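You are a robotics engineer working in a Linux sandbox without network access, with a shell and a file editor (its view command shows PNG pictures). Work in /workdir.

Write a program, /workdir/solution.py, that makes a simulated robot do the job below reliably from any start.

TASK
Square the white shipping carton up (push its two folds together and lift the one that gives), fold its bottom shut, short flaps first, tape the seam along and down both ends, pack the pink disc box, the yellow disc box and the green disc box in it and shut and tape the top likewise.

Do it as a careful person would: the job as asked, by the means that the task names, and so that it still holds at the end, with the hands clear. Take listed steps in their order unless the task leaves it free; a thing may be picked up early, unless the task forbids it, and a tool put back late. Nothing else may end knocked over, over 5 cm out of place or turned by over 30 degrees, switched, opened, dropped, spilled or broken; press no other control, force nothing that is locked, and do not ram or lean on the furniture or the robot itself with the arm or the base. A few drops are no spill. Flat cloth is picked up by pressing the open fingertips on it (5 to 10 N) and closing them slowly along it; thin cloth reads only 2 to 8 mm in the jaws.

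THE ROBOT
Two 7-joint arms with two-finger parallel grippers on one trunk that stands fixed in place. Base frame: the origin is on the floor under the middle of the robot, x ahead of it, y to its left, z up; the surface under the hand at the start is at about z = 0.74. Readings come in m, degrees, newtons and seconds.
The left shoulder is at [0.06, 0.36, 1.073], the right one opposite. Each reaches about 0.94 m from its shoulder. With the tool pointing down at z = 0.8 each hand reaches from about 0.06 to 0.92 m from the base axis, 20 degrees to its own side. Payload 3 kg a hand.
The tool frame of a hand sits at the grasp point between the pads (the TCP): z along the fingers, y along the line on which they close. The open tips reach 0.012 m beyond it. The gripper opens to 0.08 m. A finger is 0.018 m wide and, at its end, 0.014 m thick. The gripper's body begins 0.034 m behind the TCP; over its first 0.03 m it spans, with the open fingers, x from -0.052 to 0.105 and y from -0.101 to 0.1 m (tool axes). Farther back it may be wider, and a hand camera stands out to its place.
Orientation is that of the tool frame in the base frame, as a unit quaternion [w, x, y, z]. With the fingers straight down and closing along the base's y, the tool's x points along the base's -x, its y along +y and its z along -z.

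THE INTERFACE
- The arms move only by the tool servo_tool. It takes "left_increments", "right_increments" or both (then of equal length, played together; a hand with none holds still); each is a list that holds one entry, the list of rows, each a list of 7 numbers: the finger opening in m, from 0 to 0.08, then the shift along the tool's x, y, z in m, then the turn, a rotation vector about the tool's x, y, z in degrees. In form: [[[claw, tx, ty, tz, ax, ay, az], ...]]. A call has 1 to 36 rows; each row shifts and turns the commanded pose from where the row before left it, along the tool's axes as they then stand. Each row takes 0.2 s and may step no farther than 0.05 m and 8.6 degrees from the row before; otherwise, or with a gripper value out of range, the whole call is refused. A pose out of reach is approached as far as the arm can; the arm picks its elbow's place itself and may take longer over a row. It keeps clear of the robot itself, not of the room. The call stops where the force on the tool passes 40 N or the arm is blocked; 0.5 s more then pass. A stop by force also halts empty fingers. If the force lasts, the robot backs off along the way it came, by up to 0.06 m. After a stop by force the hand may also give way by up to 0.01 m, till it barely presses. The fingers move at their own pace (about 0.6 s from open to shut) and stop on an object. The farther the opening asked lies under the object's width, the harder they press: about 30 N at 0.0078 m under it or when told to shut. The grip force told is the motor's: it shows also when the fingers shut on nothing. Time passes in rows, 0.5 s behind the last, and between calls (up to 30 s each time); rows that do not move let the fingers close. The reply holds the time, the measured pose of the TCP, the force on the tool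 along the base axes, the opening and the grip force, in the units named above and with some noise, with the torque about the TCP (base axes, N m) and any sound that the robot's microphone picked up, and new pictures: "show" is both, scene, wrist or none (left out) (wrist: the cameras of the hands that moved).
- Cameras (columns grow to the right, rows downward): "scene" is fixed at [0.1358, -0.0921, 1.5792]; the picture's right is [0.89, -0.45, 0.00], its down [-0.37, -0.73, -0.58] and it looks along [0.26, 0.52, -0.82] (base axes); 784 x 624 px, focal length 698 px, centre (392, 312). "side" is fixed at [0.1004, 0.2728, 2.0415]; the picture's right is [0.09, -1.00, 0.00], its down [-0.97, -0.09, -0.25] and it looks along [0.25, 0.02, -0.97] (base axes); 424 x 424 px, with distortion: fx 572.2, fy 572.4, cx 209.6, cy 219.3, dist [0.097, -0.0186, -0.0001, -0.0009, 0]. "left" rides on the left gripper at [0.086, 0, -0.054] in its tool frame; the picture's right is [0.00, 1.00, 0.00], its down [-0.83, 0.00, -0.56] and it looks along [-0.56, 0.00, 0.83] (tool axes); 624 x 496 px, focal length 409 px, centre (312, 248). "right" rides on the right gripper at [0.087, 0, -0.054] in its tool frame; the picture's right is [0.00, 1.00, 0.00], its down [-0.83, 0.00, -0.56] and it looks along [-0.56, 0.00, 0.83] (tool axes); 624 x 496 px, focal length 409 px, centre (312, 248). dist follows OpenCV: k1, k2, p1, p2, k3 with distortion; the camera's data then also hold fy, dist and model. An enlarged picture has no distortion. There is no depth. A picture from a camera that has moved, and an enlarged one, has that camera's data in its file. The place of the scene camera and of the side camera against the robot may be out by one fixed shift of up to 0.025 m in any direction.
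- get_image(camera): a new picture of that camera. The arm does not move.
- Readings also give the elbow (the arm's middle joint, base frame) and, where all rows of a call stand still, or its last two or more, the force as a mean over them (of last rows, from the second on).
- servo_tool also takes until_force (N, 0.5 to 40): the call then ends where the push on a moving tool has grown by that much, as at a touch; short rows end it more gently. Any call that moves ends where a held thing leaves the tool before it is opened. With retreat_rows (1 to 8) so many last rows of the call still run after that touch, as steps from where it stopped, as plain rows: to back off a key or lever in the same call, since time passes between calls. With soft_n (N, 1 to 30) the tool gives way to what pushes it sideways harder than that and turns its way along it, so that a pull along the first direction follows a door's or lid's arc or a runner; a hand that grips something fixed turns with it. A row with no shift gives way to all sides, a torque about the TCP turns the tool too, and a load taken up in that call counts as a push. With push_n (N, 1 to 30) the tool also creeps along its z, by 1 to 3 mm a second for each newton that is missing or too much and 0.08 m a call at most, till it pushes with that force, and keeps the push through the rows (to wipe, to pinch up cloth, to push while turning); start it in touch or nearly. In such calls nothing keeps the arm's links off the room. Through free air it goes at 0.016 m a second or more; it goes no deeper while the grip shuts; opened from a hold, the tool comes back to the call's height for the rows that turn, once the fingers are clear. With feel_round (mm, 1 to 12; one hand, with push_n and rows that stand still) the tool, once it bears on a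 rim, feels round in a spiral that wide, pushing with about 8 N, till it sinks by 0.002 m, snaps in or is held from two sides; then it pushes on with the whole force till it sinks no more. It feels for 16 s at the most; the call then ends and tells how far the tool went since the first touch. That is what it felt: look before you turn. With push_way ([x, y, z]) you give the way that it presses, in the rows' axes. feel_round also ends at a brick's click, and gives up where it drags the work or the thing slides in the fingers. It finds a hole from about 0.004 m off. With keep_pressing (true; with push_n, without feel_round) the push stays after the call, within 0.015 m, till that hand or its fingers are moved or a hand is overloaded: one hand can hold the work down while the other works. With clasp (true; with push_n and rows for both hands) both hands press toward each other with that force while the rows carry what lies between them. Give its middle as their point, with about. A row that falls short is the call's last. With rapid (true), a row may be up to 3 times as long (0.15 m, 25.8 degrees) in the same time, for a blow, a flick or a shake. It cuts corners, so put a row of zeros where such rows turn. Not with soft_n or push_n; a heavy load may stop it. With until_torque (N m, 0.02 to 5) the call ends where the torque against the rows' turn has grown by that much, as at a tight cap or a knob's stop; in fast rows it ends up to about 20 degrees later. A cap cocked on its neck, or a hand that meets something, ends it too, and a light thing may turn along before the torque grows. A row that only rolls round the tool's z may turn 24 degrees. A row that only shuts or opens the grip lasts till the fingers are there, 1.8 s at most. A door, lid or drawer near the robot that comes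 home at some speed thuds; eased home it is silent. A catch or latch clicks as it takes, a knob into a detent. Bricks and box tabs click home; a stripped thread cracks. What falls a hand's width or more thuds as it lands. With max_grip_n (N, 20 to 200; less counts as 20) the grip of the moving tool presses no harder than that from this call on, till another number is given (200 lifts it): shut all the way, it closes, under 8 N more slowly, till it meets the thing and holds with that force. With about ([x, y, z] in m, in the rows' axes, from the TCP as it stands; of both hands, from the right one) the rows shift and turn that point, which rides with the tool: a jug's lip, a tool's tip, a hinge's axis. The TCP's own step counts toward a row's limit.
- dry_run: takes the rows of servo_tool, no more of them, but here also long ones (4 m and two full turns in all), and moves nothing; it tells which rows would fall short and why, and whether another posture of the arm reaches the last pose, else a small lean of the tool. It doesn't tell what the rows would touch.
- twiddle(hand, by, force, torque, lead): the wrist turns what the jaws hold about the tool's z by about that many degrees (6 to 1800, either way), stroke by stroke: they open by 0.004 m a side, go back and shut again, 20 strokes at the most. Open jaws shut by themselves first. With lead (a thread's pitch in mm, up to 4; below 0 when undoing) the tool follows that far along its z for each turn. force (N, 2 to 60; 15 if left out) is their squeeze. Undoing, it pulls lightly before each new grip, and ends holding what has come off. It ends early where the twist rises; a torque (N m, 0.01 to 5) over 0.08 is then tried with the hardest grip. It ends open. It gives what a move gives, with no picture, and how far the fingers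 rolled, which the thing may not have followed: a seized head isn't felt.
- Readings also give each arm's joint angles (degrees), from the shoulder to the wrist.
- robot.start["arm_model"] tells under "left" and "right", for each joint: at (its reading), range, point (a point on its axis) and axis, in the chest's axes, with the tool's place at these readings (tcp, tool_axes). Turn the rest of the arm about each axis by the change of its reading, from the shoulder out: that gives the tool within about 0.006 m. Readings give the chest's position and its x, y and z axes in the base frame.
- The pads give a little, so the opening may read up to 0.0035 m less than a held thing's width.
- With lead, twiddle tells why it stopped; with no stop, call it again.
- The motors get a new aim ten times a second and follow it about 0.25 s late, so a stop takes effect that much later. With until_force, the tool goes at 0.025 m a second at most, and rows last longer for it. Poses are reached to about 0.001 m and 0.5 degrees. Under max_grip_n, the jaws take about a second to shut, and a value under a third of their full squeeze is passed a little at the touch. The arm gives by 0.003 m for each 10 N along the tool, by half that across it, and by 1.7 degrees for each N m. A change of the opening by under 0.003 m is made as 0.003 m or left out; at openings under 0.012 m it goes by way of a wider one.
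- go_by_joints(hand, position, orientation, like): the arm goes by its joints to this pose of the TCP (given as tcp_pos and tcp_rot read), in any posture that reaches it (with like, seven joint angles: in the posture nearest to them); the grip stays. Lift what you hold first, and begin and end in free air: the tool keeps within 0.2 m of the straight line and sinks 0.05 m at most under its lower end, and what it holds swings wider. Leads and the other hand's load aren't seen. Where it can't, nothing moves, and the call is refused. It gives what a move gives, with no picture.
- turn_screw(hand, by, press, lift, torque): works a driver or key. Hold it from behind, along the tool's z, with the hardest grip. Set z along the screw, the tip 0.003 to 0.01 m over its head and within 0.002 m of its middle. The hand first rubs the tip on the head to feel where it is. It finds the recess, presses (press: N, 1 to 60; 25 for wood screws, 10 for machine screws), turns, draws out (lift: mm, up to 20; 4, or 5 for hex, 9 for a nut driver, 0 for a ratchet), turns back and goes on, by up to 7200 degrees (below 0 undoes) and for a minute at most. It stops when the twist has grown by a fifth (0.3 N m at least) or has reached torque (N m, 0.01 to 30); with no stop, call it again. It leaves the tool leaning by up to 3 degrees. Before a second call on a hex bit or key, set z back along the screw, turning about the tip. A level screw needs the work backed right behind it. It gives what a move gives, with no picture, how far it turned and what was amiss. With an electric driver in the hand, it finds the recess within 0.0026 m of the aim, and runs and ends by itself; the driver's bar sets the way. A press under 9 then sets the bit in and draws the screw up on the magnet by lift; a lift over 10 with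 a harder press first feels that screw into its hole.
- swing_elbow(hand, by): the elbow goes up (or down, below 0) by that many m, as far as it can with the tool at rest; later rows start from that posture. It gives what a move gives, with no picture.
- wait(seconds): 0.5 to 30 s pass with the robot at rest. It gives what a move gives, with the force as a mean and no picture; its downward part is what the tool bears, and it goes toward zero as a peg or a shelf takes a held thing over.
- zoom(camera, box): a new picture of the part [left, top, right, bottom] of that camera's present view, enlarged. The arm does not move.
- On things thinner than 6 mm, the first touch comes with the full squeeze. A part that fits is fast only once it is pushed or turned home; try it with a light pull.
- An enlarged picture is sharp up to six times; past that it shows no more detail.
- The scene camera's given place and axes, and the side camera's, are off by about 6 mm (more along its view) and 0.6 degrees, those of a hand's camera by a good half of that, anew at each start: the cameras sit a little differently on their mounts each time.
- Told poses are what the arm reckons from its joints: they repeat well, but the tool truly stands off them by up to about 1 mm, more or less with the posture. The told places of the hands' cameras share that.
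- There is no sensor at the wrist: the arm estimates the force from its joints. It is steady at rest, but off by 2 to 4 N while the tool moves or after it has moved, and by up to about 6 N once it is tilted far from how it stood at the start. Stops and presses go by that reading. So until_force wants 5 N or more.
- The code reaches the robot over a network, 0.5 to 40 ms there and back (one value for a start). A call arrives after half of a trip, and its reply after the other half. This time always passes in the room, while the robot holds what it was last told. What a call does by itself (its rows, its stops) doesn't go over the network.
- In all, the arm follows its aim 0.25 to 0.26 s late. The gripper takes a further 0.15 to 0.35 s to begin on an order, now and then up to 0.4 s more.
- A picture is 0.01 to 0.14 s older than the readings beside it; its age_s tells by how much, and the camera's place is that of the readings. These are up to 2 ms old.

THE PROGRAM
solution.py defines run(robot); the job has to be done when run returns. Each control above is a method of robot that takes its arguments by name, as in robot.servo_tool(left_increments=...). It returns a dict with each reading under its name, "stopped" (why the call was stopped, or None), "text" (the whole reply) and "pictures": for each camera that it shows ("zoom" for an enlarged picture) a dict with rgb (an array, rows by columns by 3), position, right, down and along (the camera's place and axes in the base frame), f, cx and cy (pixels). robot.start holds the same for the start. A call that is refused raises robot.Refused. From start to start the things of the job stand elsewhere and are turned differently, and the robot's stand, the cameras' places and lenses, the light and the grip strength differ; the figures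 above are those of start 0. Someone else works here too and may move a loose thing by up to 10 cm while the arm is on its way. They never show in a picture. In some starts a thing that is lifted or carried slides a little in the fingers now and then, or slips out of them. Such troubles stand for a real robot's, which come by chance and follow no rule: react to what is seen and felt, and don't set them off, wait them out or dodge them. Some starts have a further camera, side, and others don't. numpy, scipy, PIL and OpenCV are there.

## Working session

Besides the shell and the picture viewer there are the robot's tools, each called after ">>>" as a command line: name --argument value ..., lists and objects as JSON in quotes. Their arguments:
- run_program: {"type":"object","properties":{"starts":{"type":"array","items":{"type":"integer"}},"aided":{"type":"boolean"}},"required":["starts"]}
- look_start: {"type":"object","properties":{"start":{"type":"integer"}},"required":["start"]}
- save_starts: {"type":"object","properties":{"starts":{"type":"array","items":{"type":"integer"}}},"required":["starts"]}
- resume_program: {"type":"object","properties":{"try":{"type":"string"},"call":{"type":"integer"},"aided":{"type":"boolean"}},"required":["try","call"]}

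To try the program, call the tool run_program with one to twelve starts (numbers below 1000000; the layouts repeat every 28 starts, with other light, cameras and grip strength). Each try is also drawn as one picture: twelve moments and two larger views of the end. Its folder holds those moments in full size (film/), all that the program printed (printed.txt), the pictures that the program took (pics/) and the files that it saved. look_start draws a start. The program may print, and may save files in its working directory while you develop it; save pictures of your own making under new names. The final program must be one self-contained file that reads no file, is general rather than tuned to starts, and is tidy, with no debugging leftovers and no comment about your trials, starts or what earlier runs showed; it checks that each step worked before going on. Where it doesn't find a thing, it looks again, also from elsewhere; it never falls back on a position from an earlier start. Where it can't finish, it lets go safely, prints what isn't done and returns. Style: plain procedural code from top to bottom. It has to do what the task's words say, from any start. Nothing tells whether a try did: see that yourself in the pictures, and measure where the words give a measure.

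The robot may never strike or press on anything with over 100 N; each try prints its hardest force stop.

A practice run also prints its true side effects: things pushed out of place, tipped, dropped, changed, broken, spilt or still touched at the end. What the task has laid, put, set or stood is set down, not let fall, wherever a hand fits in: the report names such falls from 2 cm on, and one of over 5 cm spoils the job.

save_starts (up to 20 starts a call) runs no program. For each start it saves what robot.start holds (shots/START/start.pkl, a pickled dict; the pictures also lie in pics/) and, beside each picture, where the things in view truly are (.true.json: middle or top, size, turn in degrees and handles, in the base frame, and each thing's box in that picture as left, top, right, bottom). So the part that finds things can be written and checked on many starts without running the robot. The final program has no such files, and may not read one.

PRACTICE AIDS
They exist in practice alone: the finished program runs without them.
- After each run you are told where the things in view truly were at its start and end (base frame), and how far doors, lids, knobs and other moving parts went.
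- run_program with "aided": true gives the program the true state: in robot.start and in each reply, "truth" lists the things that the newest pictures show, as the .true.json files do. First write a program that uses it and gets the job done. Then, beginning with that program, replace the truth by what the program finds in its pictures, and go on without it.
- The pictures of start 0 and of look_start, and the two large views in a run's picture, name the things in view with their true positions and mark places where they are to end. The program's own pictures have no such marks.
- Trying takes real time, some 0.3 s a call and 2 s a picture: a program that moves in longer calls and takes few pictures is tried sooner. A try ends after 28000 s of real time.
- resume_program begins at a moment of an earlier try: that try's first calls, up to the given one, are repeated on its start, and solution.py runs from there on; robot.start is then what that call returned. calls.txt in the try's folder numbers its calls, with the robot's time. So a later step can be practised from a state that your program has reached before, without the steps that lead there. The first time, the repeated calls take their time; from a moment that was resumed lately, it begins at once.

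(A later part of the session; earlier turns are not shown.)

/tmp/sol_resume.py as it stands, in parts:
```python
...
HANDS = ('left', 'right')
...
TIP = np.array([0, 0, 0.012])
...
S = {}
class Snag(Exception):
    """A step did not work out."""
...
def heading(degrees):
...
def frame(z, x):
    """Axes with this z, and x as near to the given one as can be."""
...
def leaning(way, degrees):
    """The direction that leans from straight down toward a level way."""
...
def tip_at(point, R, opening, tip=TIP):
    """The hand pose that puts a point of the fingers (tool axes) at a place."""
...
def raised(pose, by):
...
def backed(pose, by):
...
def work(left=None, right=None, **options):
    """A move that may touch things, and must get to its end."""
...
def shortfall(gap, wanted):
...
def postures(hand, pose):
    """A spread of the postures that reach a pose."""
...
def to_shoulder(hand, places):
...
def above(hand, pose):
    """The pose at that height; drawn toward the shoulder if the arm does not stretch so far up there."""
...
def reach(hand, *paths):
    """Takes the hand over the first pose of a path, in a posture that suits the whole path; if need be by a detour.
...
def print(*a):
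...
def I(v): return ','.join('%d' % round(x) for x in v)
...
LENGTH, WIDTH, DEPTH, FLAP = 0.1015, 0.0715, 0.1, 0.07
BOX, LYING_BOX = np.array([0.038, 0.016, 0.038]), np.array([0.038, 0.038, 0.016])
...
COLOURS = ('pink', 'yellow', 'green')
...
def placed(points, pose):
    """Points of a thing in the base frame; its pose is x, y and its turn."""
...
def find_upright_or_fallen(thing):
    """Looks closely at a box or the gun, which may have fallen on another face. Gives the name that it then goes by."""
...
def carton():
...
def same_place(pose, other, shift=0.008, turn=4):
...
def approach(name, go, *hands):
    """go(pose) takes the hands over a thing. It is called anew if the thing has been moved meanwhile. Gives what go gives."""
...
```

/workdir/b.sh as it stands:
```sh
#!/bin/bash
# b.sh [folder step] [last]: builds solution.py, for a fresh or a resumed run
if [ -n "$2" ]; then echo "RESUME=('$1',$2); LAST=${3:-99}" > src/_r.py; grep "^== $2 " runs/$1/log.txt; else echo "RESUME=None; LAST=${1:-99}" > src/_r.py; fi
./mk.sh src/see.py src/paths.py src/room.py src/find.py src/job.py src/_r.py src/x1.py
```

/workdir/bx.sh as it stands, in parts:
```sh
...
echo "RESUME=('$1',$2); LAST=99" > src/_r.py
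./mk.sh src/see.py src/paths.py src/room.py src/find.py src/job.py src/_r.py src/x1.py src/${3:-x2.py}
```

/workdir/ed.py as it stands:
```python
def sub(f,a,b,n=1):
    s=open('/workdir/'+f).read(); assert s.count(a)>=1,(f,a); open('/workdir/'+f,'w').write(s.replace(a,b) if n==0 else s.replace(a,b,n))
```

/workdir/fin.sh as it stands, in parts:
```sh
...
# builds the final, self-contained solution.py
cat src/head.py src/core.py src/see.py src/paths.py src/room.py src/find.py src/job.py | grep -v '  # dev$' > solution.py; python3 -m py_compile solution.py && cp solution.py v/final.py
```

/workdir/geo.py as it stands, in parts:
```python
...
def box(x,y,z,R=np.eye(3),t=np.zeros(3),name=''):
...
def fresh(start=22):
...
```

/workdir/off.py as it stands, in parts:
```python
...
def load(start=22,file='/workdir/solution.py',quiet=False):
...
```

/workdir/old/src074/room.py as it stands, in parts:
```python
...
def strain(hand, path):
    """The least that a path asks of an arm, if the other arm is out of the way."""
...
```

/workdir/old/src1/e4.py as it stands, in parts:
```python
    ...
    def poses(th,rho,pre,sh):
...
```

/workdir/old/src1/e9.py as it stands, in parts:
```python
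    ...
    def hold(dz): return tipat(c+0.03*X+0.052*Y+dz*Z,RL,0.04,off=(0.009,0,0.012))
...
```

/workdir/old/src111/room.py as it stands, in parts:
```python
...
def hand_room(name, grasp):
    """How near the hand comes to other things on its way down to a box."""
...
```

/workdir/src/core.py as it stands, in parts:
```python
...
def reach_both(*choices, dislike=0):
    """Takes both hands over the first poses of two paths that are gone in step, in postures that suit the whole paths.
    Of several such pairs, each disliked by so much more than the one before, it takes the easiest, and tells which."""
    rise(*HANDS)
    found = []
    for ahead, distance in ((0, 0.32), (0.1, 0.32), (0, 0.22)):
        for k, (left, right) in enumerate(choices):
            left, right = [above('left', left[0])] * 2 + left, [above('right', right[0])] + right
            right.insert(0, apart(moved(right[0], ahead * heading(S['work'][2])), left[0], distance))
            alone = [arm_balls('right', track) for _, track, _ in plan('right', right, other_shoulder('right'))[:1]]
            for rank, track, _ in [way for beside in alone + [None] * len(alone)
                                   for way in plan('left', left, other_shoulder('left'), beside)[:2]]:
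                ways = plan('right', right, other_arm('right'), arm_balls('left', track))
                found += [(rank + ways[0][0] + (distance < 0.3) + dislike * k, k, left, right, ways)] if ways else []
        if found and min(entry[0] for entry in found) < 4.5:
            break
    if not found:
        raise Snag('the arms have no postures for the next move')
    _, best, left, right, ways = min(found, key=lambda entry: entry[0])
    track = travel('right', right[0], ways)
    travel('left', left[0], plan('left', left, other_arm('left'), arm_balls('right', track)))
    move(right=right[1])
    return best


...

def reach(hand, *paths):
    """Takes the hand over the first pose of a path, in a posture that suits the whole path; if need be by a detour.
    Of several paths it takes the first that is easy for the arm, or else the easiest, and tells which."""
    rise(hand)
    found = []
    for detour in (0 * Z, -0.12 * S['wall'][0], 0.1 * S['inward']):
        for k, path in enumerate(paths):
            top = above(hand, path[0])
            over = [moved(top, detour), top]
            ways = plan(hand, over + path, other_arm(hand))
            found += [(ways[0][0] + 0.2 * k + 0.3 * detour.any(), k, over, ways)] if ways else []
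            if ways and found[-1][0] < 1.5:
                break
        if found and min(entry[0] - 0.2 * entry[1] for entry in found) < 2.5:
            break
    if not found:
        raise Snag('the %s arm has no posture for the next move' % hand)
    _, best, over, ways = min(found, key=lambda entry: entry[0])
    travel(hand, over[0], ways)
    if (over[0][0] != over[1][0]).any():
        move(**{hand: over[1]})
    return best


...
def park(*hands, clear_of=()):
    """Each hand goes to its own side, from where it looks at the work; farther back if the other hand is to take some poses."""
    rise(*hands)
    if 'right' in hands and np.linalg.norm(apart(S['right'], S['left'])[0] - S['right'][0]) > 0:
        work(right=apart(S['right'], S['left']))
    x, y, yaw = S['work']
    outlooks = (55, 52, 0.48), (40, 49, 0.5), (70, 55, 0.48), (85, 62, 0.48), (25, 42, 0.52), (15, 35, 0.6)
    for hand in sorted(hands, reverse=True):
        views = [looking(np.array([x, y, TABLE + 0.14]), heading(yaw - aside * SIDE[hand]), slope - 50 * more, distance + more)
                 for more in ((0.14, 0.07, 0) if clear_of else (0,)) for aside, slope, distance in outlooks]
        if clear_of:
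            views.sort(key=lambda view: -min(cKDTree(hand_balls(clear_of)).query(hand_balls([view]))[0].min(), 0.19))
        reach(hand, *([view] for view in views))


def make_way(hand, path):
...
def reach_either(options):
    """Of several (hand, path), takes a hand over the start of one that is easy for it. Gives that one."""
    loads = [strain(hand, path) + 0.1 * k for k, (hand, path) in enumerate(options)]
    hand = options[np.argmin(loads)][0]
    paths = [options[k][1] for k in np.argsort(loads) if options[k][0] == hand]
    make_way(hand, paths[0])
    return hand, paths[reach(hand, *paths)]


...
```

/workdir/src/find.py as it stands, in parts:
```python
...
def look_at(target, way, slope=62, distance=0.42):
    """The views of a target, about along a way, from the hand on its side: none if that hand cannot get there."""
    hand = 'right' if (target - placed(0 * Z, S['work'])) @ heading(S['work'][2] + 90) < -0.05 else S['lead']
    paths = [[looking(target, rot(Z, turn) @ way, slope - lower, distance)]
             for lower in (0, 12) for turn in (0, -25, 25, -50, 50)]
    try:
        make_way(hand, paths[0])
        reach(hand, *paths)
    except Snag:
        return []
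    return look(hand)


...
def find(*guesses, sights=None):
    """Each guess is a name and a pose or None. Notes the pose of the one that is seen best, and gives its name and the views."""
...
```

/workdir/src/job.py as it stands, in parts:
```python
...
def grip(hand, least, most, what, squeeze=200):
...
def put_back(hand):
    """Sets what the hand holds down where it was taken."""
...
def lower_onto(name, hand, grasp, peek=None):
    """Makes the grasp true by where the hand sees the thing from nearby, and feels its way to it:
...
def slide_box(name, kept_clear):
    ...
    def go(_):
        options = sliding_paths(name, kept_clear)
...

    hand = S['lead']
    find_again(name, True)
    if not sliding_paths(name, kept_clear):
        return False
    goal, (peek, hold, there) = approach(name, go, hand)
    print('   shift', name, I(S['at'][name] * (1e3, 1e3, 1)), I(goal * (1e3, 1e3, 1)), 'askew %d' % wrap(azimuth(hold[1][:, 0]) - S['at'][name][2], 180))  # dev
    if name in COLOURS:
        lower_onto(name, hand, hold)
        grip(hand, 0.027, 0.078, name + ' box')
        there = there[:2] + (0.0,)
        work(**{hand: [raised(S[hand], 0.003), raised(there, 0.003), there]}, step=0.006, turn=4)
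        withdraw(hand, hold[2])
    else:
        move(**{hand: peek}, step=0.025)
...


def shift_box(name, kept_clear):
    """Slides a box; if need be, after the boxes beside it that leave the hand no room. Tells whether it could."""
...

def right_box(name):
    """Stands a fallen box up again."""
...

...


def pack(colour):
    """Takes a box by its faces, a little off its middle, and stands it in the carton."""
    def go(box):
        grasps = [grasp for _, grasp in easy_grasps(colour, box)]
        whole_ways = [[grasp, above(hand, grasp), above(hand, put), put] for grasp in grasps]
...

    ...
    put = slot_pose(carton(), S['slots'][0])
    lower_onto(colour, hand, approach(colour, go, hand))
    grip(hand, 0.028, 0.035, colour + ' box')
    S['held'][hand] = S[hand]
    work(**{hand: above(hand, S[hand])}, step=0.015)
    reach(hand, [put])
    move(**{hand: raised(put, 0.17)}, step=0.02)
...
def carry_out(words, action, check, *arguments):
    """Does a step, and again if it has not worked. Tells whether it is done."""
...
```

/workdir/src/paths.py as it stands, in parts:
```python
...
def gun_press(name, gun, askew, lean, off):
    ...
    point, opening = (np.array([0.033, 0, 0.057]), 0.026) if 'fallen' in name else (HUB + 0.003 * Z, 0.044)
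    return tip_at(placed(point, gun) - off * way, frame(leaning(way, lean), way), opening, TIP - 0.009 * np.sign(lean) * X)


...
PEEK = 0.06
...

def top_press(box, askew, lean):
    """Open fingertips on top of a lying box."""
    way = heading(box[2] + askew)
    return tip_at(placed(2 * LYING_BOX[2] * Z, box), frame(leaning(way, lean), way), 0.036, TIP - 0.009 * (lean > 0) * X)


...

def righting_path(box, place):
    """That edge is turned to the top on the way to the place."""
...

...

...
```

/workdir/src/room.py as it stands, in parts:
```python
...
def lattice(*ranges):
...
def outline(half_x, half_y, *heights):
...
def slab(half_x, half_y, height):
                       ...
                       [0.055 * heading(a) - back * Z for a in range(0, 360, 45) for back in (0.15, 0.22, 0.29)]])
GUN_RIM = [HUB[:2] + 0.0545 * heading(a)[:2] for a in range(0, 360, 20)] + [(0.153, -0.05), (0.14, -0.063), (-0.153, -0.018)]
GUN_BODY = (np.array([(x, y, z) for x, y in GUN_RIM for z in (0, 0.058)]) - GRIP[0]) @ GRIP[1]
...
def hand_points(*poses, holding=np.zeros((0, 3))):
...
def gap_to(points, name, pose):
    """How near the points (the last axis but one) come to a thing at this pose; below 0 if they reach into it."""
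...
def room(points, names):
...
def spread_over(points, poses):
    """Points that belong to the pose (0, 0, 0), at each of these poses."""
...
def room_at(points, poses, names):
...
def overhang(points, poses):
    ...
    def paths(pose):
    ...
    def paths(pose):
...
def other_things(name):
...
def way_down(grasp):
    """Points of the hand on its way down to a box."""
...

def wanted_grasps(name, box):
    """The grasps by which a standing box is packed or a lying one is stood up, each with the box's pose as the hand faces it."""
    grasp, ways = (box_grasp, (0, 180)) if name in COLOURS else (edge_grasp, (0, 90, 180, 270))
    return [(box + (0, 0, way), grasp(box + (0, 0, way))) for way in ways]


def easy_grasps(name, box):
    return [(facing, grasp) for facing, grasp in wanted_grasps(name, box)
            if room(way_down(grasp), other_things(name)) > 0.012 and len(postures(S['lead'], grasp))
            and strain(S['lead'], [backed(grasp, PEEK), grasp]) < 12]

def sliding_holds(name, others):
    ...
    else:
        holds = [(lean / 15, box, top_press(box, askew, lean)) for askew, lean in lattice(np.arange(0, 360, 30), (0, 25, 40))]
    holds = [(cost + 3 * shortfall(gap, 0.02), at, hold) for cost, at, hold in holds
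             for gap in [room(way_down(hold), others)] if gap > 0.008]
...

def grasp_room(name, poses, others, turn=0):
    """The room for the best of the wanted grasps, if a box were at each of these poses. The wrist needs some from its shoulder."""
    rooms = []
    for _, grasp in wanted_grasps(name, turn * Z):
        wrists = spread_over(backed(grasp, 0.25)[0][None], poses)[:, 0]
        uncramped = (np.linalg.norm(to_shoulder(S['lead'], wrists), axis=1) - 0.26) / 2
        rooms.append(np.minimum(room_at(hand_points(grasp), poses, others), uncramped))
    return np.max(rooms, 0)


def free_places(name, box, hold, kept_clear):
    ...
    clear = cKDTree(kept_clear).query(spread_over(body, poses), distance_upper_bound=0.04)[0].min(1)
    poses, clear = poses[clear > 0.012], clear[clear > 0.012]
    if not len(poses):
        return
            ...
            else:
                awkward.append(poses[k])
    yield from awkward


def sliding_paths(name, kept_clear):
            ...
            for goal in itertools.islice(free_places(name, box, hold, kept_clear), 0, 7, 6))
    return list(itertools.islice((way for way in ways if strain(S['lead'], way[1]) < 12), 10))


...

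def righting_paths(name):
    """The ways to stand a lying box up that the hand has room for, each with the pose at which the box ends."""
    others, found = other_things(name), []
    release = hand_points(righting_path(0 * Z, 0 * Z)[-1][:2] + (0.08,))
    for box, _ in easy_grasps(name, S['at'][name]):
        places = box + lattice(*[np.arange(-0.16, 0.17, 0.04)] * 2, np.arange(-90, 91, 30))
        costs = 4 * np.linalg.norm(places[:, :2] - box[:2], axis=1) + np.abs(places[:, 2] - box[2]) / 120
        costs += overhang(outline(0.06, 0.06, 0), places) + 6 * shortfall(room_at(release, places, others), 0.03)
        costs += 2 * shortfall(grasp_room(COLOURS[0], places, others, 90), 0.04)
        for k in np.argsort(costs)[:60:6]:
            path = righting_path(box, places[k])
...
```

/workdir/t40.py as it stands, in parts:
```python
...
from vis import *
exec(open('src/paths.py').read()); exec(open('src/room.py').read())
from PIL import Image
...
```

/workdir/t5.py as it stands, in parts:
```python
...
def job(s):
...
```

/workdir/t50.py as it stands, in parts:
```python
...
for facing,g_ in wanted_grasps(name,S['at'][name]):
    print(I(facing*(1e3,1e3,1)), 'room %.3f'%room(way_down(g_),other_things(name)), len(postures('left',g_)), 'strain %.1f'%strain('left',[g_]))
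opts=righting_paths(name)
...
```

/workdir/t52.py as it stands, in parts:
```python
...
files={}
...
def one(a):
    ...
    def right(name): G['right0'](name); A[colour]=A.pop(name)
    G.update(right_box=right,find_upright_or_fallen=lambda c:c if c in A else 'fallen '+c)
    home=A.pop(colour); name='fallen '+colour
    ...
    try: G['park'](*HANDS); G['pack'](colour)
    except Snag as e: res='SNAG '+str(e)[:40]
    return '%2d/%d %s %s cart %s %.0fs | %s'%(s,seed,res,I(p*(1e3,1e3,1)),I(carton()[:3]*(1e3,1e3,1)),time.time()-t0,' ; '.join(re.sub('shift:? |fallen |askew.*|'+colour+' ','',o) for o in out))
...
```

```bash
cd /workdir && python3 - <<'EOF'
from ed import sub
sub('src/room.py', '''def grasp_room(name, poses, others, turn=0):
    """The room for the best of the wanted grasps, if a box were at each of these poses. The wrist needs some from its shoulder."""
    rooms = []
    for _, grasp in wanted_grasps(name, turn * Z):
        wrists = spread_over(backed(grasp, 0.25)[0][None], poses)[:, 0]
        uncramped = (np.linalg.norm(to_shoulder(S['lead'], wrists), axis=1) - 0.26) / 2
        rooms.append(np.minimum(room_at(hand_points(grasp), poses, others), uncramped))
    return np.max(rooms, 0)
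''', '''def hand_room(hold, poses, others):
    """The room for the lead hand at a hold that is put at each of these poses; none where the arm is cramped or stretched."""
    wrists = np.linalg.norm(to_shoulder(S['lead'], spread_over(backed(hold, 0.25)[0][None], poses)[:, 0]), axis=1)
    stretch = 0.83 if hold[1][2, 2] < -0.9 else 0.75
    return np.min([room_at(hand_points(hold, backed(hold, PEEK)), poses, others), (wrists - 0.26) / 2, (stretch - wrists) / 2], 0)


def grasp_room(name, poses, others, turn=0):
    """The room for the best of the wanted grasps, if a box were at each of these poses."""
    return np.max([hand_room(grasp, poses, others) for _, grasp in wanted_grasps(name, turn * Z)], 0)
''')
sub('src/room.py', '''            else:
                awkward.append(poses[k])
''', '''            elif not same_place(poses[k], box, 0.03, 20):
                awkward.append(poses[k])
''')
sub('src/room.py', '''    return list(itertools.islice((way for way in ways if strain(S['lead'], way[1]) < 12), 10))
''', '''    ways = list(itertools.islice((way for way in ways if strain(S['lead'], way[1]) < 12), 10))
    return [way for way in ways if easy_grasps(name, way[0])] or ways
''')
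sub('src/room.py', '''    release = hand_points(righting_path(0 * Z, 0 * Z)[-1][:2] + (0.08,))
''', '''    release = righting_path(0 * Z, 0 * Z)[-1][:2] + (0.08,)
''')
sub('src/room.py', '''0.04)] * 2, np.arange(-90, 91, 30))
        costs = 4 * np.linalg.norm(places[:, :2] - box[:2], axis=1) + np.abs(places[:, 2] - box[2]) / 120
        costs += overhang(outline(0.06, 0.06, 0), places) + 6 * shortfall(room_at(release, places, others), 0.03)
''', '''0.04)] * 2, np.arange(-180, 181, 20))
        costs = 4 * np.linalg.norm(places[:, :2] - box[:2], axis=1) + np.abs(places[:, 2] - box[2]) / 180
        costs += overhang(outline(0.06, 0.06, 0), places) + 6 * shortfall(hand_room(release, places, others), 0.03)
''')
sub('src/room.py', '''np.argsort(costs)[:60:6]''', '''np.argsort(costs)[:100:5]''')
EOF
timeout 580 python3 t52.py 1 1 2 12 16 18 20 23 3 5 27 2>&1 | cut -c1-200
```

```text
 1/1 SNAG the pink box cannot be taken 527,312,26 cart 558,116,0 133s | 527,312,26 587,312,26  ; 587,312,26 587,312,26  ; 587,312,26 587,312,26  ; 587,312,26 587,312,26  ; 587,312,26 587,312,26  ; 587
 2/1 SNAG the yellow box cannot be taken 513,289,89 cart 558,103,0 44s | 513,289,89 513,289,134  ; 513,289,134 513,289,134  ; 513,289,134 513,289,134  ; 513,289,134 513,289,134  ; 513,289,134 513,289,
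12/1 SNAG the pink box cannot be taken 507,283,28 cart 554,100,0 63s | 507,283,28 507,283,43  ; 507,283,43 507,283,43  ; 507,283,43 507,283,43  ; 507,283,43 507,283,43  ; 507,283,43 507,283,43  ; 507,
16/1 ok 669,262,86 cart 550,102,-1 35s | green 633,347,15 613,427,15  ; 669,262,86 729,222,101  ; right 729,222,101 849,382,291
18/1 SNAG the yellow box cannot be taken 657,280,39 cart 528,101,0 156s | 657,280,39 797,420,84  ; 797,420,84 797,420,84  ; 797,420,84 797,420,84  ; 797,420,84 797,420,84  ; 797,420,84 797,420,84  ; 7
20/1 SNAG the pink box cannot be taken 522,290,31 cart 503,111,0 80s | 522,290,31 482,290,31  ; 482,290,31 482,290,31  ; 482,290,31 482,290,31  ; 482,290,31 482,290,31  ; 482,290,31 482,290,31  ; 482,
23/1 SNAG the pink box cannot be taken 544,303,21 cart 551,116,0 146s | 544,303,21 544,363,-24  ; 544,363,-24 544,363,-24  ; 544,363,-24 544,363,-24  ; 544,363,-24 544,363,-24  ; 544,363,-24 544,363,-
 3/1 ok 546,299,77 cart 508,103,6 16s | 546,299,77 546,319,62  ; right 546,319,62 466,399,342
 5/1 ok 460,448,55 cart 526,128,0 37s | 460,448,55 440,488,70  ; right 440,488,70 440,448,60
27/1 ok 380,321,28 cart 492,116,0 35s | 380,321,28 380,341,28  ; right 380,341,28 380,381,338
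```

```bash
cd /workdir && cat > t53.py <<'EOF'
import sys; sys.argv=sys.argv[:1]
from t52 import *
for s,p in [(1,(.587,.312,26)),(2,(.513,.289,134)),(18,(.797,.42,84)),(23,(.544,.363,-24)),(20,(.482,.29,31))]:
    rng=np.random.default_rng(s+100); k=11+int(rng.integers(3)); colour=COLOURS[k-11]
    S.clear(); S['offline']=1; f=fresh(s); keep={h:S[h] for h in HANDS}; S.update(pickle.load(open(files[s].replace('13.pkl','%d.pkl'%k),'rb'))); S.update(keep); A=S['at']
    A.pop(colour); name='fallen '+colour; A[name]=np.array(p); others=other_things(name)
    print(s,{n:I(A[n][:3]*(1e3,1e3,1)) for n in A})
    release = righting_path(0 * Z, 0 * Z)[-1][:2] + (0.08,)
    for box,gr in easy_grasps(name,A[name]):
        places = box + lattice(*[np.arange(-0.16, 0.17, 0.04)] * 2, np.arange(-180, 181, 20))
        costs = 4 * np.linalg.norm(places[:, :2] - box[:2], axis=1) + np.abs(places[:, 2] - box[2]) / 180
        costs += overhang(outline(0.06, 0.06, 0), places) + 6 * shortfall(hand_room(release, places, others), 0.03)
        costs += 2 * shortfall(grasp_room(COLOURS[0], places, others, 90), 0.04)
        print(' facing',box[2], 'strain %.1f'%strain('left',[backed(gr,PEEK),gr]))
        for k in np.argsort(costs)[:30:6]:
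            path = righting_path(box, places[k])
            r=[min((gap_to(hand_points(q, holding=lattice((-0.04, 0.04), (-0.038, 0.038), (0, 0.05))),n,A[n]),n[:2]) for n in others) for q in path[1:]]
            print('   ',I(places[k]*(1e3,1e3,1)),'%.1f'%costs[k],' '.join('%d%s'%(a*1e3,b) for a,b in r),'strain %.1f'%strain('left',[backed(path[0], PEEK)] + path))
EOF
python3 t53.py
```

```text
1 {'wall': '422,589,0', 'yellow': '611,514,82', 'green': '532,464,127', 'tape gun': '687,-158,354', 'leaflet': '835,302,-9', 'standing carton': '558,116,0', 'fallen pink': '587,312,26'}
 facing 206.0 strain 6.3
    707,392,186 0.7 10st 28st 42st 40st 38st 43st 29ye strain 6.5
    667,432,286 1.1 10st 32st 53gr 44ye 39st 48st -2ye strain 17.3
    707,472,266 1.4 10st 41st 45ye 47ye 45ye 50ye 28ye strain 6.3
    587,352,146 2.0 10st 19st 34st 38st 33st 38st 15ye strain 6.3
    707,392,226 2.5 10st 26st 45st 49st 32st 25st 15st strain 6.3
2 {'wall': '421,538,0', 'green': '738,427,119', 'tape gun': '659,-158,31', 'leaflet': '902,148,-10', 'standing carton': '558,103,0', 'fallen yellow': '513,289,134'}
 facing 224.0 strain 6.3
    553,409,204 0.6 -2st 23st 45st 48st 53st 53wa 45st strain 6.5
    593,409,184 0.8 -2st 23st 42st 45st 52st 40wa 40wa strain 6.5
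    593,449,224 1.0 -2st 31st 59st 72st 55wa 33wa 33wa strain 6.3
    553,329,144 1.6 -2st 9st 25st 34st 28st 27st 20st strain 6.3
    593,409,244 1.8 -2st 23st 52st 47st 36st 35st 31st strain 6.3
 facing 314.0 strain 6.3
    553,409,334 0.7 -2st 23st 46st 49st 54st 55wa 44st strain 25.6
    593,449,314 1.1 -2st 31st 62st 70st 58wa 32wa 32gr strain 17.1
    553,409,174 1.4 -2st 30st 61st 50st 52st 30wa 30wa strain 31.0
    553,409,294 1.6 -2st 23st 53st 46st 34st 33st 30st strain 24.8
    553,369,154 1.9 -2st 23st 42st 40st 33st 38wa 38wa strain 45.1
18 {'wall': '323,538,0', 'green': '630,381,133', 'tape gun': '642,-219,3', 'leaflet': '805,137,2', 'standing carton': '528,101,0', 'fallen yellow': '797,420,84'}
 facing 354.0 strain 6.7
    757,420,234 2.7 16wa 0wa 25wa 63le 29le 44gr 14le strain 32.3
    837,420,534 3.9 16wa 43le -1le 13wa -9wa 18wa 18wa strain 40.2
    717,260,434 4.9 16wa 27le 35le 49le 46le 34st 7le strain 40.2
    797,420,214 6.2 16wa -7wa 22wa 45le 10le 43gr 4le strain 26.0
    757,380,514 6.7 16wa 47le 20le 25le 1wa 27wa 6gr strain 40.2
23 {'wall': '422,538,0', 'yellow': '670,310,-10', 'green': '652,427,119', 'tape gun': '772,-210,352', 'leaflet': '893,189,2', 'standing carton': '551,116,0', 'fallen pink': '544,363,-24'}
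 facing -24.0 strain 6.3
    544,363,-204 1.1 42st 5wa 54gr 45st 31st 42st 26st strain 31.4
    584,363,156 1.9 42st 19st 37st 47ye 25wa 42st 8ye strain 54.7
    584,363,-184 2.9 42st 10wa 44gr 41gr 32st 24st -6ye strain 30.1
    544,363,-4 4.3 42st 41st 43st 40st 32st 21st 5ye strain 26.9
    544,483,-124 6.5 42st 5wa 32wa 53gr 22wa -3wa -3wa strain 20.1
20 {'wall': '368,586,0', 'yellow': '598,390,64', 'green': '495,464,199', 'tape gun': '568,-98,8', 'leaflet': '814,101,-10', 'standing carton': '503,111,0', 'fallen pink': '482,290,31'}
 facing 301.0 strain 6.3
    482,330,141 3.4 -8st 14st 14st 22st 31st 19st 14gr strain 26.8
    482,290,421 5.0 -8st -7st 3st -1st -15st 2st 10st strain 37.5
    482,330,481 6.1 -8st 3st 12st 1st 13st 16st 21gr strain 45.9
    482,450,241 6.4 -8st 29st 49gr 38gr 33gr 18gr -13gr strain 26.6
    522,290,441 7.0 -8st -6st 6st -1st -15st 2st 17ye strain 41.8
```

```bash
cd /workdir && python3 - <<'EOF'
from ed import sub
sub('src/room.py', '''GUN_RIM = ''', '''HELD_BOX = lattice((-0.04, 0.04), (-0.038, 0.038), (0, 0.05))
GUN_RIM = ''')
sub('src/room.py', '''holding=lattice((-0.04, 0.04), (-0.038, 0.038), (0, 0.05))), others) > 0.012 \\
''', '''holding=HELD_BOX), others) > 0.012 \\
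''')
sub('src/room.py', '''def wanted_grasps(name, box):''', '''def way_up(grasp):
    return hand_points(raised(grasp, 0.114), holding=HELD_BOX)


def wanted_grasps(name, box):''')
sub('src/room.py', '''            if room(way_down(grasp), other_things(name)) > 0.012 and len(postures(S['lead'], grasp))
            and strain(S['lead'], [backed(grasp, PEEK), grasp]) < 12]''', '''            if room(np.vstack([way_down(grasp), way_up(grasp)]), other_things(name)) > 0.012
            and len(postures(S['lead'], grasp)) and strain(S['lead'], [backed(grasp, PEEK), grasp]) < 12]''')
sub('src/room.py', '''    stretch = 0.83 if hold[1][2, 2] < -0.9 else 0.75
    return np.min([room_at(hand_points(hold, backed(hold, PEEK)), poses, others), (wrists - 0.26) / 2, (stretch - wrists) / 2], 0)
''', '''    points = np.vstack([hand_points(hold, backed(hold, PEEK)), way_up(hold)])
    return np.min([room_at(points, poses, others), (wrists - 0.26) / 2, (0.55 - 0.28 * hold[1][2, 2] - wrists) / 2], 0)
''')
sub('src/room.py', '''    poses, clear = poses[clear > 0.012], clear[clear > 0.012]
''', '''    new = (clear > 0.012) & (poses != box).any(1)
    poses, clear = poses[new], clear[new]
''')
sub('src/room.py', '''        places = box + lattice(*[np.arange(-0.16, 0.17, 0.04)] * 2, np.arange(-180, 181, 20))''', '''        places = box + lattice(*[np.arange(-0.24, 0.25, 0.04)] * 2, np.arange(-180, 181, 20))''')
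sub('src/job.py', '''    hand = S['lead']
    for _ in range(6):
        name = find_upright_or_fallen(colour)
        if name == colour and easy_grasps(name, S['at'][name]):
            break
        if name != colour and righting_paths(name):
            right_box(name)
        else:
            shift_box(name, placed(slab(LENGTH, WIDTH, 0.04), carton()))
    else:
        raise Snag('the %s box cannot be taken' % colour)
    put = slot_pose''', '''    if not is_outside(colour):
        return
    make_handy(colour)
    hand, put = S['lead'], slot_pose''')
sub('src/job.py', '''def pack(colour):''', '''def is_outside(colour):
    return colour in S['at'] or 'fallen ' + colour in S['at']


def make_handy(colour):
    """Stands a box up and slides it till it can be taken. If the next box leaves no room for that, that one is packed first."""
    for attempt in range(8):
        name = find_upright_or_fallen(colour)
        if name == colour and easy_grasps(name, S['at'][name]):
            return
        later = [other for other in COLOURS[COLOURS.index(colour) + 1:] if is_outside(other)]
        if name != colour and righting_paths(name):
            right_box(name)
        elif later and attempt > 1 or not shift_box(name, placed(slab(LENGTH, WIDTH, 0.04), carton())):
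            if not (later and carry_out('pack the %s box' % later[0], pack, is_packed, later[0])):
                break
    raise Snag('the %s box cannot be taken' % colour)


def pack(colour):''')
sub('t52.py', '''    G.update(right_box=right,''', '''    def co(words,action,check,c):
        out.append('PACK '+c); action(c); G['park'](*HANDS); A.pop(c); return True
    G.update(carry_out=co,right_box=right,''')
EOF
grep -n "np.arange(-0.16, 0.17, 0.02)" src/room.py; python3 -c "
import numpy as np; print(np.arange(-0.16, 0.17, 0.02)[8])"; timeout 580 python3 t52.py 1 1 2 12 18 20 23 2>&1 | cut -c1-220
```

```text
261:    poses = box + lattice(*[np.arange(-0.16, 0.17, 0.02)] * 2, np.arange(-75, 76, 15))
-8.326672684688674e-17
 1/1 ok 527,312,26 cart 558,116,0 37s | 527,312,26 687,312,41  ; right 687,312,41 767,392,301
 2/1 ok 513,289,89 cart 558,103,0 22s | 513,289,89 553,329,59  ; right 553,329,59 513,409,339
12/1 ok 507,283,28 cart 554,100,0 19s | 507,283,28 527,303,58  ; right 527,303,58 527,343,238
18/1 SNAG the yellow box cannot be taken 657,280,39 cart 528,101,0 232s | 657,280,39 797,420,84  ; 797,420,84 797,420,84  ; PACK green ; 797,420,84 777,420,99  ; 777,420,99 777,420,99  ; 777,420,99 777,420,99  ; 777,420,
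20/1 ok 522,290,31 cart 503,111,0 51s | 522,290,31 482,290,1  ; 482,290,1 442,290,1  ; PACK yellow ; PACK green ; 442,290,1 442,370,1  ; right 442,370,1 482,370,111
23/1 ok 544,303,21 cart 551,116,0 109s | 544,303,21 544,363,-24  ; 544,363,-24 544,363,-24  ; PACK yellow ; yellow 670,310,-10 710,310,5  ; PACK green ; right 544,363,-24 744,443,-34 ; 744,443,-34 744,423,-34 
```

```bash
cd /workdir && python3 - <<'EOF'
from ed import sub
import re
s=open('src/paths.py').read(); i=s.index('def righting_path(')
open('src/paths.py','w').write(s[:i]+'''def upright_hold(box):
    """That grasp, when the box stands at this pose with that edge on top."""
    way = heading(box[2] + 90)
    return placed(np.array([0, 0.005, 0.061]), box), frame(leaning(way, -45), way), 0.0
''')
s=open('src/room.py').read(); i=s.index('def righting_paths(')
open('src/room.py','w').write(s[:i]+'''def upright_places(name):
    """Some poses at which the hand has room to stand a lying box up, and then to take it from above."""
    box, others, hold = S['at'][name], other_things(name), upright_hold(0 * Z)[:2] + (0.08,)
    poses = box + lattice(*[np.arange(-0.28, 0.29, 0.04)] * 2, np.arange(0, 360, 20))
    costs = 3 * np.linalg.norm(poses[:, :2] - box[:2], axis=1) + overhang(outline(0.06, 0.06, 0), poses)
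    costs += 6 * shortfall(hand_room(hold, poses, others), 0.03) + 4 * shortfall(grasp_room(COLOURS[0], poses, others), 0.04)
    ways = ((pose, upright_hold(pose)[:2] + (0.08,)) for pose in poses[np.argsort(costs)[:150:3]])
    free = (pose for pose, hold in ways if room(np.vstack([hand_points(hold, holding=HELD_BOX), way_up(hold)]), others) > 0.012
            and strain(S['lead'], [hold, backed(hold, PEEK)]) < 12)
    return list(itertools.islice(free, 6))
''')
sub('src/room.py', '''def grasp_room(name, poses, others, turn=0):''', '''def grasp_room(name, poses, others):''')
sub('src/room.py', '''wanted_grasps(name, turn * Z)''', '''wanted_grasps(name, 0 * Z)''')
sub('src/room.py', '''    """The grasps by which a standing box is packed or a lying one is stood up, each with the box's pose as the hand faces it."""''', '''    """The grasps by which a standing box is packed or a lying one is stood up."""''')
sub('src/room.py', '''    return [(box + (0, 0, way), grasp(box + (0, 0, way))) for way in ways]''', '''    return [grasp(box + way * Z) for way in ways]''')
sub('src/room.py', '''    return [(facing, grasp) for facing, grasp in wanted_grasps(name, box)''', '''    return [grasp for grasp in wanted_grasps(name, box)''')
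sub('src/room.py', '''for _, grasp in wanted_grasps(name, 0 * Z)''', '''for grasp in wanted_grasps(name, 0 * Z)''')
sub('src/room.py', '''    return hand_points(raised(grasp, 0.114), holding=HELD_BOX)''', '''    return hand_points(raised(grasp, 0.1), raised(grasp, 0.17), holding=HELD_BOX)''')
sub('src/room.py', '''(poses != box).any(1)''', '''~np.isclose(poses, S['at'][name]).all(1)''')
sub('src/job.py', '''        grasps = [grasp for _, grasp in easy_grasps(colour, box)]''', '''        grasps = easy_grasps(colour, box)''')
s=open('src/job.py').read(); i=s.index('def right_box('); j=s.index('def is_outside')
open('src/job.py','w').write(s[:i]+'''def lift_box(name, grasp, width):
    hand = S['lead']
    lower_onto(name, hand, grasp)
    grip(hand, width - 0.004, width + 0.003, name + ' box')
    S['held'][hand] = S[hand]
    work(**{hand: above(hand, S[hand])}, step=0.015)


def right_box(name):
    """Takes a fallen box by an edge, and stands it up with that edge on top."""
    def go(box):
        grasps = easy_grasps(name, box)
        return grasps[reach(hand, *([backed(grasp, PEEK), grasp] for grasp in grasps))]

    hand, places = S['lead'], upright_places(name)
    lift_box(name, approach(name, go, hand), 2 * BOX[0])
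    goal = places[reach(hand, *([upright_hold(place)] for place in places))]
    print('   shift: right', name, I(S['at'][name] * (1e3, 1e3, 1)), I(goal * (1e3, 1e3, 1)))  # dev
    S['held'][hand], S['at'][name] = upright_hold(goal), goal
    put_back(hand)


'''+s[j:])
sub('src/job.py', '''    lower_onto(colour, hand, approach(colour, go, hand))
    grip(hand, 0.028, 0.035, colour + ' box')
    S['held'][hand] = S[hand]
    work(**{hand: above(hand, S[hand])}, step=0.015)
''', '''    lift_box(colour, approach(colour, go, hand), 2 * BOX[1])
''')
sub('src/job.py', '''        if name == colour and easy_grasps(name, S['at'][name]):
            return
        later = [other for other in COLOURS[COLOURS.index(colour) + 1:] if is_outside(other)]
        if name != colour and righting_paths(name):
''', '''        grasps = easy_grasps(name, S['at'][name])
        later = [other for other in COLOURS[COLOURS.index(colour) + 1:] if is_outside(other)]
        if grasps and name == colour:
            return
        if grasps and upright_places(name):
''')
EOF
timeout 580 python3 t52.py 1 1 2 12 18 20 23 3 5 7 9 2>&1 | cut -c1-220
```

```text
 1/1 ok 527,312,26 cart 558,116,0 43s | 527,312,26 687,312,41  ; right 687,312,41 767,432,121
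 2/1 ok 513,289,89 cart 558,103,0 24s | 513,289,89 553,329,59  ; right 553,329,59 553,369,79
12/1 ok 507,283,28 cart 554,100,0 25s | 507,283,28 527,303,58  ; right 527,303,58 527,343,58
18/1 ok 657,280,39 cart 528,101,0 31s | 657,280,39 797,420,84  ; right 797,420,84 797,420,84
20/1 ok 522,290,31 cart 503,111,0 58s | 522,290,31 482,290,1  ; 482,290,1 442,290,1  ; PACK yellow ; PACK green ; 442,290,1 442,370,1  ; right 442,370,1 482,370,301
23/1 ok 544,303,21 cart 551,116,0 18s | 544,303,21 544,363,-24  ; right 544,363,-24 824,203,16
 3/1 ok 546,299,77 cart 508,103,6 23s | 546,299,77 546,339,62  ; right 546,339,62 506,339,62
 5/1 ok 460,448,55 cart 526,128,0 60s | 460,448,55 440,488,70  ; right 440,488,70 480,408,410
 7/1 ok 478,326,44 cart 508,78,0 9s | right 478,326,44 478,366,264
 9/1 ok 582,441,49 cart 521,136,0 51s | 582,441,49 582,481,49  ; right 582,481,49 502,441,289
```

```bash
cd /workdir && python3 - <<'EOF'
from ed import sub
sub('src/paths.py', '''def top_press(box, askew, lean):
    """Open fingertips on top of a lying box."""
    way = heading(box[2] + askew)
    return tip_at(placed(2 * LYING_BOX[2] * Z, box), frame(leaning(way, lean), way), 0.036, TIP - 0.009 * (lean > 0) * X)
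''', '''def fingertips_on(point, way, lean, opening):
    return tip_at(point, frame(leaning(way, lean), way), opening, TIP - 0.009 * np.sign(lean) * X)


def top_press(box, askew, lean, off):
    """Open fingertips on top of a lying box, so far off its middle."""
    way = heading(box[2] + askew)
    return fingertips_on(placed(2 * LYING_BOX[2] * Z, box) + off * way, way, lean, 0.036 - abs(off) / 2)
''')
sub('src/paths.py', '''    return tip_at(placed(point, gun) - off * way, frame(leaning(way, lean), way), opening, TIP - 0.009 * np.sign(lean) * X)
''', '''    return fingertips_on(placed(point, gun) - off * way, way, lean, opening)
''')
sub('src/room.py', '''        holds = [(lean / 15, box, top_press(box, askew, lean)) for askew, lean in lattice(np.arange(0, 360, 30), (0, 25, 40))]
''', '''        holds = [(abs(lean) / 15 + 50 * abs(off), box, top_press(box, askew, lean, off))
                 for askew, lean, off in lattice(np.arange(0, 360, 15), (0, 25, -25, 40, -38), (0, -0.02, 0.02))]
''')
EOF
timeout 580 python3 t52.py 1 8 10 11 13 15 21 2>&1 | cut -c1-220
```

```text
 8/1 SNAG the right arm has no posture for the nex 672,-106,40 cart 630,-266,-12 52s | 
10/1 ok 585,250,22 cart 587,103,0 20s | 585,250,22 565,350,67  ; right 565,350,67 565,350,67
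11/1 SNAG the yellow box cannot be taken 487,253,69 cart 542,119,0 2s | PACK green
13/1 ok 553,228,41 cart 525,83,0 28s | 553,228,41 533,308,26  ; right 533,308,26 573,348,286
15/1 ok 497,235,0 cart 524,84,-1 36s | 497,235,0 477,315,30  ; right 477,315,30 437,355,290
21/1 ok 456,269,53 cart 524,103,1 42s | 456,269,53 416,309,38  ; right 416,309,38 416,389,258
```

```bash
cd /workdir && sed -i "s/except Snag as e: res='SNAG '+str(e)\[:40\]/except Snag as e: import traceback; res='SNAG '+str(e)[:30]+' @'+'>'.join(x.name for x in traceback.extract_tb(e.__traceback__)[1:])/" t52.py && (timeout 100 python3 t52.py 1 8 2>&1 | cut -c1-260; timeout 470 python3 t52.py 2 2>&1 | cut -c1-220)
```

```text
 8/1 SNAG the right arm has no posture f @pack>make_handy>shift_box>slide_box>approach>go>reach 672,-106,40 cart 630,-266,-12 50s | 
 1/2 SNAG the pink box cannot be taken @pack>make_handy 505,248,80 cart 558,116,0 3s | PACK yellow ; PACK green
 2/2 ok 541,259,27 cart 557,103,0 59s | 541,259,27 601,299,27  ; 601,299,27 581,319,27  ; right 581,319,27 821,239,47
 3/2 ok 352,369,25 cart 507,101,5 73s | 352,369,25 412,429,-20  ; right 412,429,-20 412,389,180
 4/2 ok 640,232,1 cart 518,118,1 32s | 640,232,1 700,252,1  ; right 700,252,1 700,372,61
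 5/2 ok 629,411,38 cart 526,129,1 49s | 629,411,38 629,391,53  ; right 629,391,53 629,391,73
 6/2 ok 615,331,80 cart 538,129,0 43s | 615,331,80 635,391,80  ; right 635,391,80 635,391,80
 7/2 ok 486,216,73 cart 508,78,0 15s | 486,216,73 466,296,58  ; right 466,296,58 466,336,278
 8/2 SNAG the right arm has no posture f @pack>make_handy>right>right_box>approach>go>reach 911,-104,4 cart 629,-270,-12 41s | 911,-104,4 831,-44,-11 
 9/2 ok 566,368,4 cart 521,136,0 45s | 566,368,4 546,408,4  ; right 546,408,4 546,448,264
10/2 ok 590,266,1 cart 586,103,0 88s | 590,266,1 650,306,46  ; 650,306,46 810,406,16  ; right 810,406,16 810,406,136
11/2 ok 431,377,52 cart 542,119,0 63s | 431,377,52 511,417,-8  ; right 511,417,-8 551,417,252
12/2 SNAG the pink box cannot be taken @pack>make_handy 588,228,46 cart 554,100,0 3s | PACK yellow ; PACK green
13/2 ok 517,305,28 cart 525,83,0 8s | right 517,305,28 557,345,288
14/2 ok 551,294,42 cart 554,128,-6 42s | 551,294,42 531,354,57  ; right 531,354,57 491,394,277
15/2 ok 660,365,41 cart 525,84,-1 8s | right 660,365,41 660,365,81
16/2 ok 710,357,61 cart 551,102,0 8s | right 710,357,61 710,357,81
17/2 ok 547,540,78 cart 538,116,5 8s | right 547,540,78 547,460,258
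18/2 ok 702,225,47 cart 528,101,0 100s | 702,225,47 702,205,2  ; 702,205,2 702,165,-13  ; PACK green ; 702,165,-13 702,325,-28  ; right 702,325,-28 702,365,72
19/2 ok 486,452,20 cart 518,133,0 54s | 486,452,20 526,392,-25  ; right 526,392,-25 486,392,275
20/2 ok 510,392,30 cart 503,110,0 7s | right 510,392,30 510,392,270
21/2 ok 595,282,29 cart 524,105,1 41s | 595,282,29 755,402,14  ; right 755,402,14 755,442,134
22/2 ok 503,440,50 cart 541,80,0 9s | right 503,440,50 503,360,270
23/2 ok 653,283,30 cart 552,117,0 62s | 653,283,30 813,323,90  ; right 813,323,90 813,363,130
24/2 ok 589,259,71 cart 552,93,0 35s | 589,259,71 589,319,56  ; right 589,319,56 589,359,76
26/2 ok 664,431,71 cart 520,96,-1 7s | right 664,431,71 664,431,71
```

```bash
cd /workdir && python3 - <<'EOF'
from ed import sub
sub('src/core.py', '''def reach(hand, *paths):
    """Takes the hand over the first pose of a path, in a posture that suits the whole path; if need be by a detour.
    Of several paths it takes the first that is easy for the arm, or else the easiest, and tells which."""''', '''def reach(hand, *paths, way_made=False):
    """Takes the hand over the first pose of a path, in a posture that suits the whole path; if need be by a detour, or after
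    the other hand has made way. Of several paths it takes the first that is easy, or else the easiest, and tells which."""''')
sub('src/core.py', '''    if not found:
        raise Snag('the %s arm has no posture for the next move' % hand)
    _, best, over, ways''', '''    if not found and not way_made:
        print('   shift: way made for', hand)  # dev
        make_way(hand, paths[0])
        return reach(hand, *paths, way_made=True)
    if not found:
        raise Snag('the %s arm has no posture for the next move' % hand)
    _, best, over, ways''')
sub('src/core.py', '''        reach(hand, *([view] for view in views))''', '''        reach(hand, *([view] for view in views), way_made=bool(clear_of))''')
sub('src/core.py', '''    return hand, paths[reach(hand, *paths)]''', '''    return hand, paths[reach(hand, *paths, way_made=True)]''')
sub('src/find.py', '''        reach(hand, *paths)
''', '''        reach(hand, *paths, way_made=True)
''')
EOF
tail -22 runs/122_start139/calls.txt | tr '\n' ';'; timeout 300 python3 t52.py 1 8 | cut -c1-250;  timeout 300 python3 t52.py 2 8 | cut -c1-250; ./b.sh 123_start139 12
```

```text
257 645.6 s get_image;258 648.0 s servo_tool;259 648.0 s get_image;260 649.0 s servo_tool;261 650.9 s servo_tool;262 652.6 s servo_tool;263 656.9 s servo_tool;264 661.5 s servo_tool;265 663.3 s servo_tool;266 663.3 s get_image;267 670.8 s servo_tool;268 672.6 s servo_tool;269 675.3 s servo_tool;270 676.8 s servo_tool;271 679.4 s wait;272 681.2 s servo_tool;273 682.9 s servo_tool;274 683.6 s servo_tool;275 684.3 s servo_tool;276 687.1 s servo_tool;277 687.9 s servo_tool;278 688.6 s servo_tool; 8/1 ok 672,-106,40 cart 630,-266,-12 213s | way made for right ; 672,-106,40 752,-86,40  ; right 752,-86,40 872,-366,100 ; PACK yellow ; yellow 875,-201,93 795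,-321,138  ; PACK green ; green 872,-92,81 772,-72,37  ; 872,-366,100 832,-386,115 
 8/2 ok 911,-104,4 cart 629,-270,-12 64s | 911,-104,4 831,-44,-11  ; way made for right ; right 831,-44,-11 791,-44,49 ; 791,-44,49 751,-64,49 
== 12 pack the yellow box t=632 call=256 g=27 cpu=74
```

```bash
cd /workdir && ./b.sh 123_start139 13 13
```

```text
== 13 pack the green box t=722 call=307 g=38 cpu=81
```

>>> resume_program --try "122_start139" --call 270

```text
start 139: the program ran to its end; ended at 733 s after 31 calls; force stops 0; side effects: none; picture: runs/127_start139/film.png
truly, at the start (base frame, m): disc box middle [0.356, 0.47, 0.778], turned -9.0 degrees; white shipping carton inside top [0.485, 0.364, 0.813], turned -101.0 degrees; disc box middle [0.326, 0.401, 0.778], turned -27.0 degrees; disc box middle [0.486, 0.531, 0.778], turned -111.0 degrees; white shipping carton right top flap middle [0.575, 0.172, 0.744], turned to -0.0 degrees (shut 90.0, open 0.0); red tape gun middle [0.557, -0.18, 0.769], turned 3.0 degrees; white shipping carton back top flap middle [0.585, 0.201, 0.75], turned to 0.0 degrees (shut 90.0, open 0.0); white shipping carton right wall middle [0.495, 0.188, 0.744], turned to 2.0 degrees (shut 90.0, open 0.0); white shipping carton back wall middle [0.501, 0.218, 0.75], turned to 178.0 degrees (shut 90.0, open 0.0); leaflet middle [0.785, 0.239, 0.873], turned -93.0 degrees; white shipping carton back bottom flap middle [0.417, 0.235, 0.75], turned to 0.0 degrees (shut 90.0, open 0.0); white shipping carton left bottom flap middle [0.454, 0.401, 0.747], turned to 0.0 degrees (shut 90.0, open 0.0); white shipping carton front bottom flap middle [0.445, 0.372, 0.741], turned to 0.0 degrees (shut 90.0, open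 0.0); white shipping carton front top flap middle [0.613, 0.338, 0.741], turned to 0.0 degrees (shut 90.0, open 0.0); white shipping carton left wall middle [0.535, 0.385, 0.747], turned to 2.0 degrees (shut 90.0, open 0.0); white shipping carton left top flap middle [0.615, 0.368, 0.747], turned to 0.0 degrees (shut 90.0, open 0.0)
truly, at the end (base frame, m): white shipping carton middle [0.492, 0.185, 0.791], turned -1.0 degrees; disc box middle [0.54, 0.142, 0.784], turned 179.0 degrees; white shipping carton inside top [0.49, 0.114, 0.747], turned -1.0 degrees; disc box middle [0.538, 0.083, 0.784], turned 179.0 degrees; disc box middle [0.448, 0.142, 0.784], turned 0.0 degrees; white shipping carton left top flap middle [0.393, 0.116, 0.873], turned to 1.3 degrees (shut 90.0, open 0.0); white shipping carton front top flap middle [0.493, 0.216, 0.859], turned to -60.2 degrees (shut 90.0, open 0.0); white shipping carton back top flap middle [0.495, 0.012, 0.86], turned to -57.9 degrees (shut 90.0, open 0.0); white shipping carton right top flap middle [0.595, 0.112, 0.873], turned to 0.8 degrees (shut 90.0, open 0.0); white shipping carton back wall middle [0.495, 0.042, 0.791], turned to 92.8 degrees (shut 90.0, open 0.0)
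truly, parts that move: white shipping carton right top flap turns from 90 (shut) to 0 (open) degrees: -0 at the start, -0 to 1.1 on the way, 0.8 at the end; white shipping carton back top flap turns from 90 (shut) to 0 (open) degrees: 0 at the start, -106.3 to 2.3 on the way, -57.9 at the end; white shipping carton right wall turns from 90 (shut) to 0 (open) degrees: 2 at the start, 2 to 120.5 on the way, 87.2 at the end; white shipping carton back wall turns from 90 (shut) to 0 (open) degrees: 178 at the start, 59.5 to 178 on the way, 92.8 at the end; white shipping carton back bottom flap turns from 90 (shut) to 0 (open) degrees: 0 at the start, -1.7 to 90.3 on the way, 89.9 at the end; white shipping carton left bottom flap turns from 90 (shut) to 0 (open) degrees: 0 at the start, 0 to 123.6 on the way, 89.8 at the end; white shipping carton front bottom flap turns from 90 (shut) to 0 (open) degrees: 0 at the start, -1.1 to 90.3 on the way, 90.1 at the end; white shipping carton front top flap turns from 90 (shut) to 0 (open) degrees: 0 at the start, -110 to 3.1 on the way, -60.2 at the end
```

```bash
cd /workdir && cut -c1-230 runs/127_start139/log.txt | head -40; grep -B12 -A4 "drift" runs/123_start139/log.txt | cut -c1-200
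```

```text
== 13 pack the green box t=677 call=307 g=38 cpu=0
  see gree 486,533,69 q0.71 
  again gree 489,532,69 q0.90 
  again gree 488,532,69 q0.85 
  again stancart 496,113,-1,-3,1,1,-59,-59 q0.63 
[in] t=712.2 | L p=458,139,817 e=0,0,0 F=-2,-2,2 g=31.2
  see stancart 494,114,-2,-3,3,0,-60,-58 q0.61 
     truth 
     inside [0.1, 0.12]
FAILED fold the short top flaps
     truth 
     tape [1.0, 1.0]
     tape [0.93, 1.0]
     tape [1.0]
== 7 put the tape gun back t=473 call=179 g=17 cpu=62
== 8 lay the carton down t=473 call=179 g=17 cpu=62
   steep 50
  see lyincart 495,116,-1,-2,-1,3,4,-1 q0.56 
     truth 
== 9 stand it upright t=526 call=199 g=18 cpu=66
  again lyincart 494,116,-1,-3,0,4,2,2 q0.51 
   stand right 25
     ?? t=557.8 right drift from -5,47,65,70,-21,102,-125 to -93,31,146,124,-17,79,4 not -31,-50,51,122,39,91,-45
   reach right rank 0.3 s -36,-54,52,121,43,95,-48 -> -36,-54,52,121,43,95,-48 | now -93,31,146,124,-17,79,4
  see stancart 493,114,0,-3,0,1,1,-1 q0.54 
     truth 
== 10 spread the long top flaps t=560 call=216 g=20 cpu=68
```

```bash
cd /workdir && mkdir -p runs/hack && cp runs/123_start139/state13.pkl runs/hack/state12.pkl && cp runs/123_start139/log.txt runs/hack/ && ./b.sh hack 12 12
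```

```text
== 12 pack the yellow box t=632 call=256 g=27 cpu=74
```

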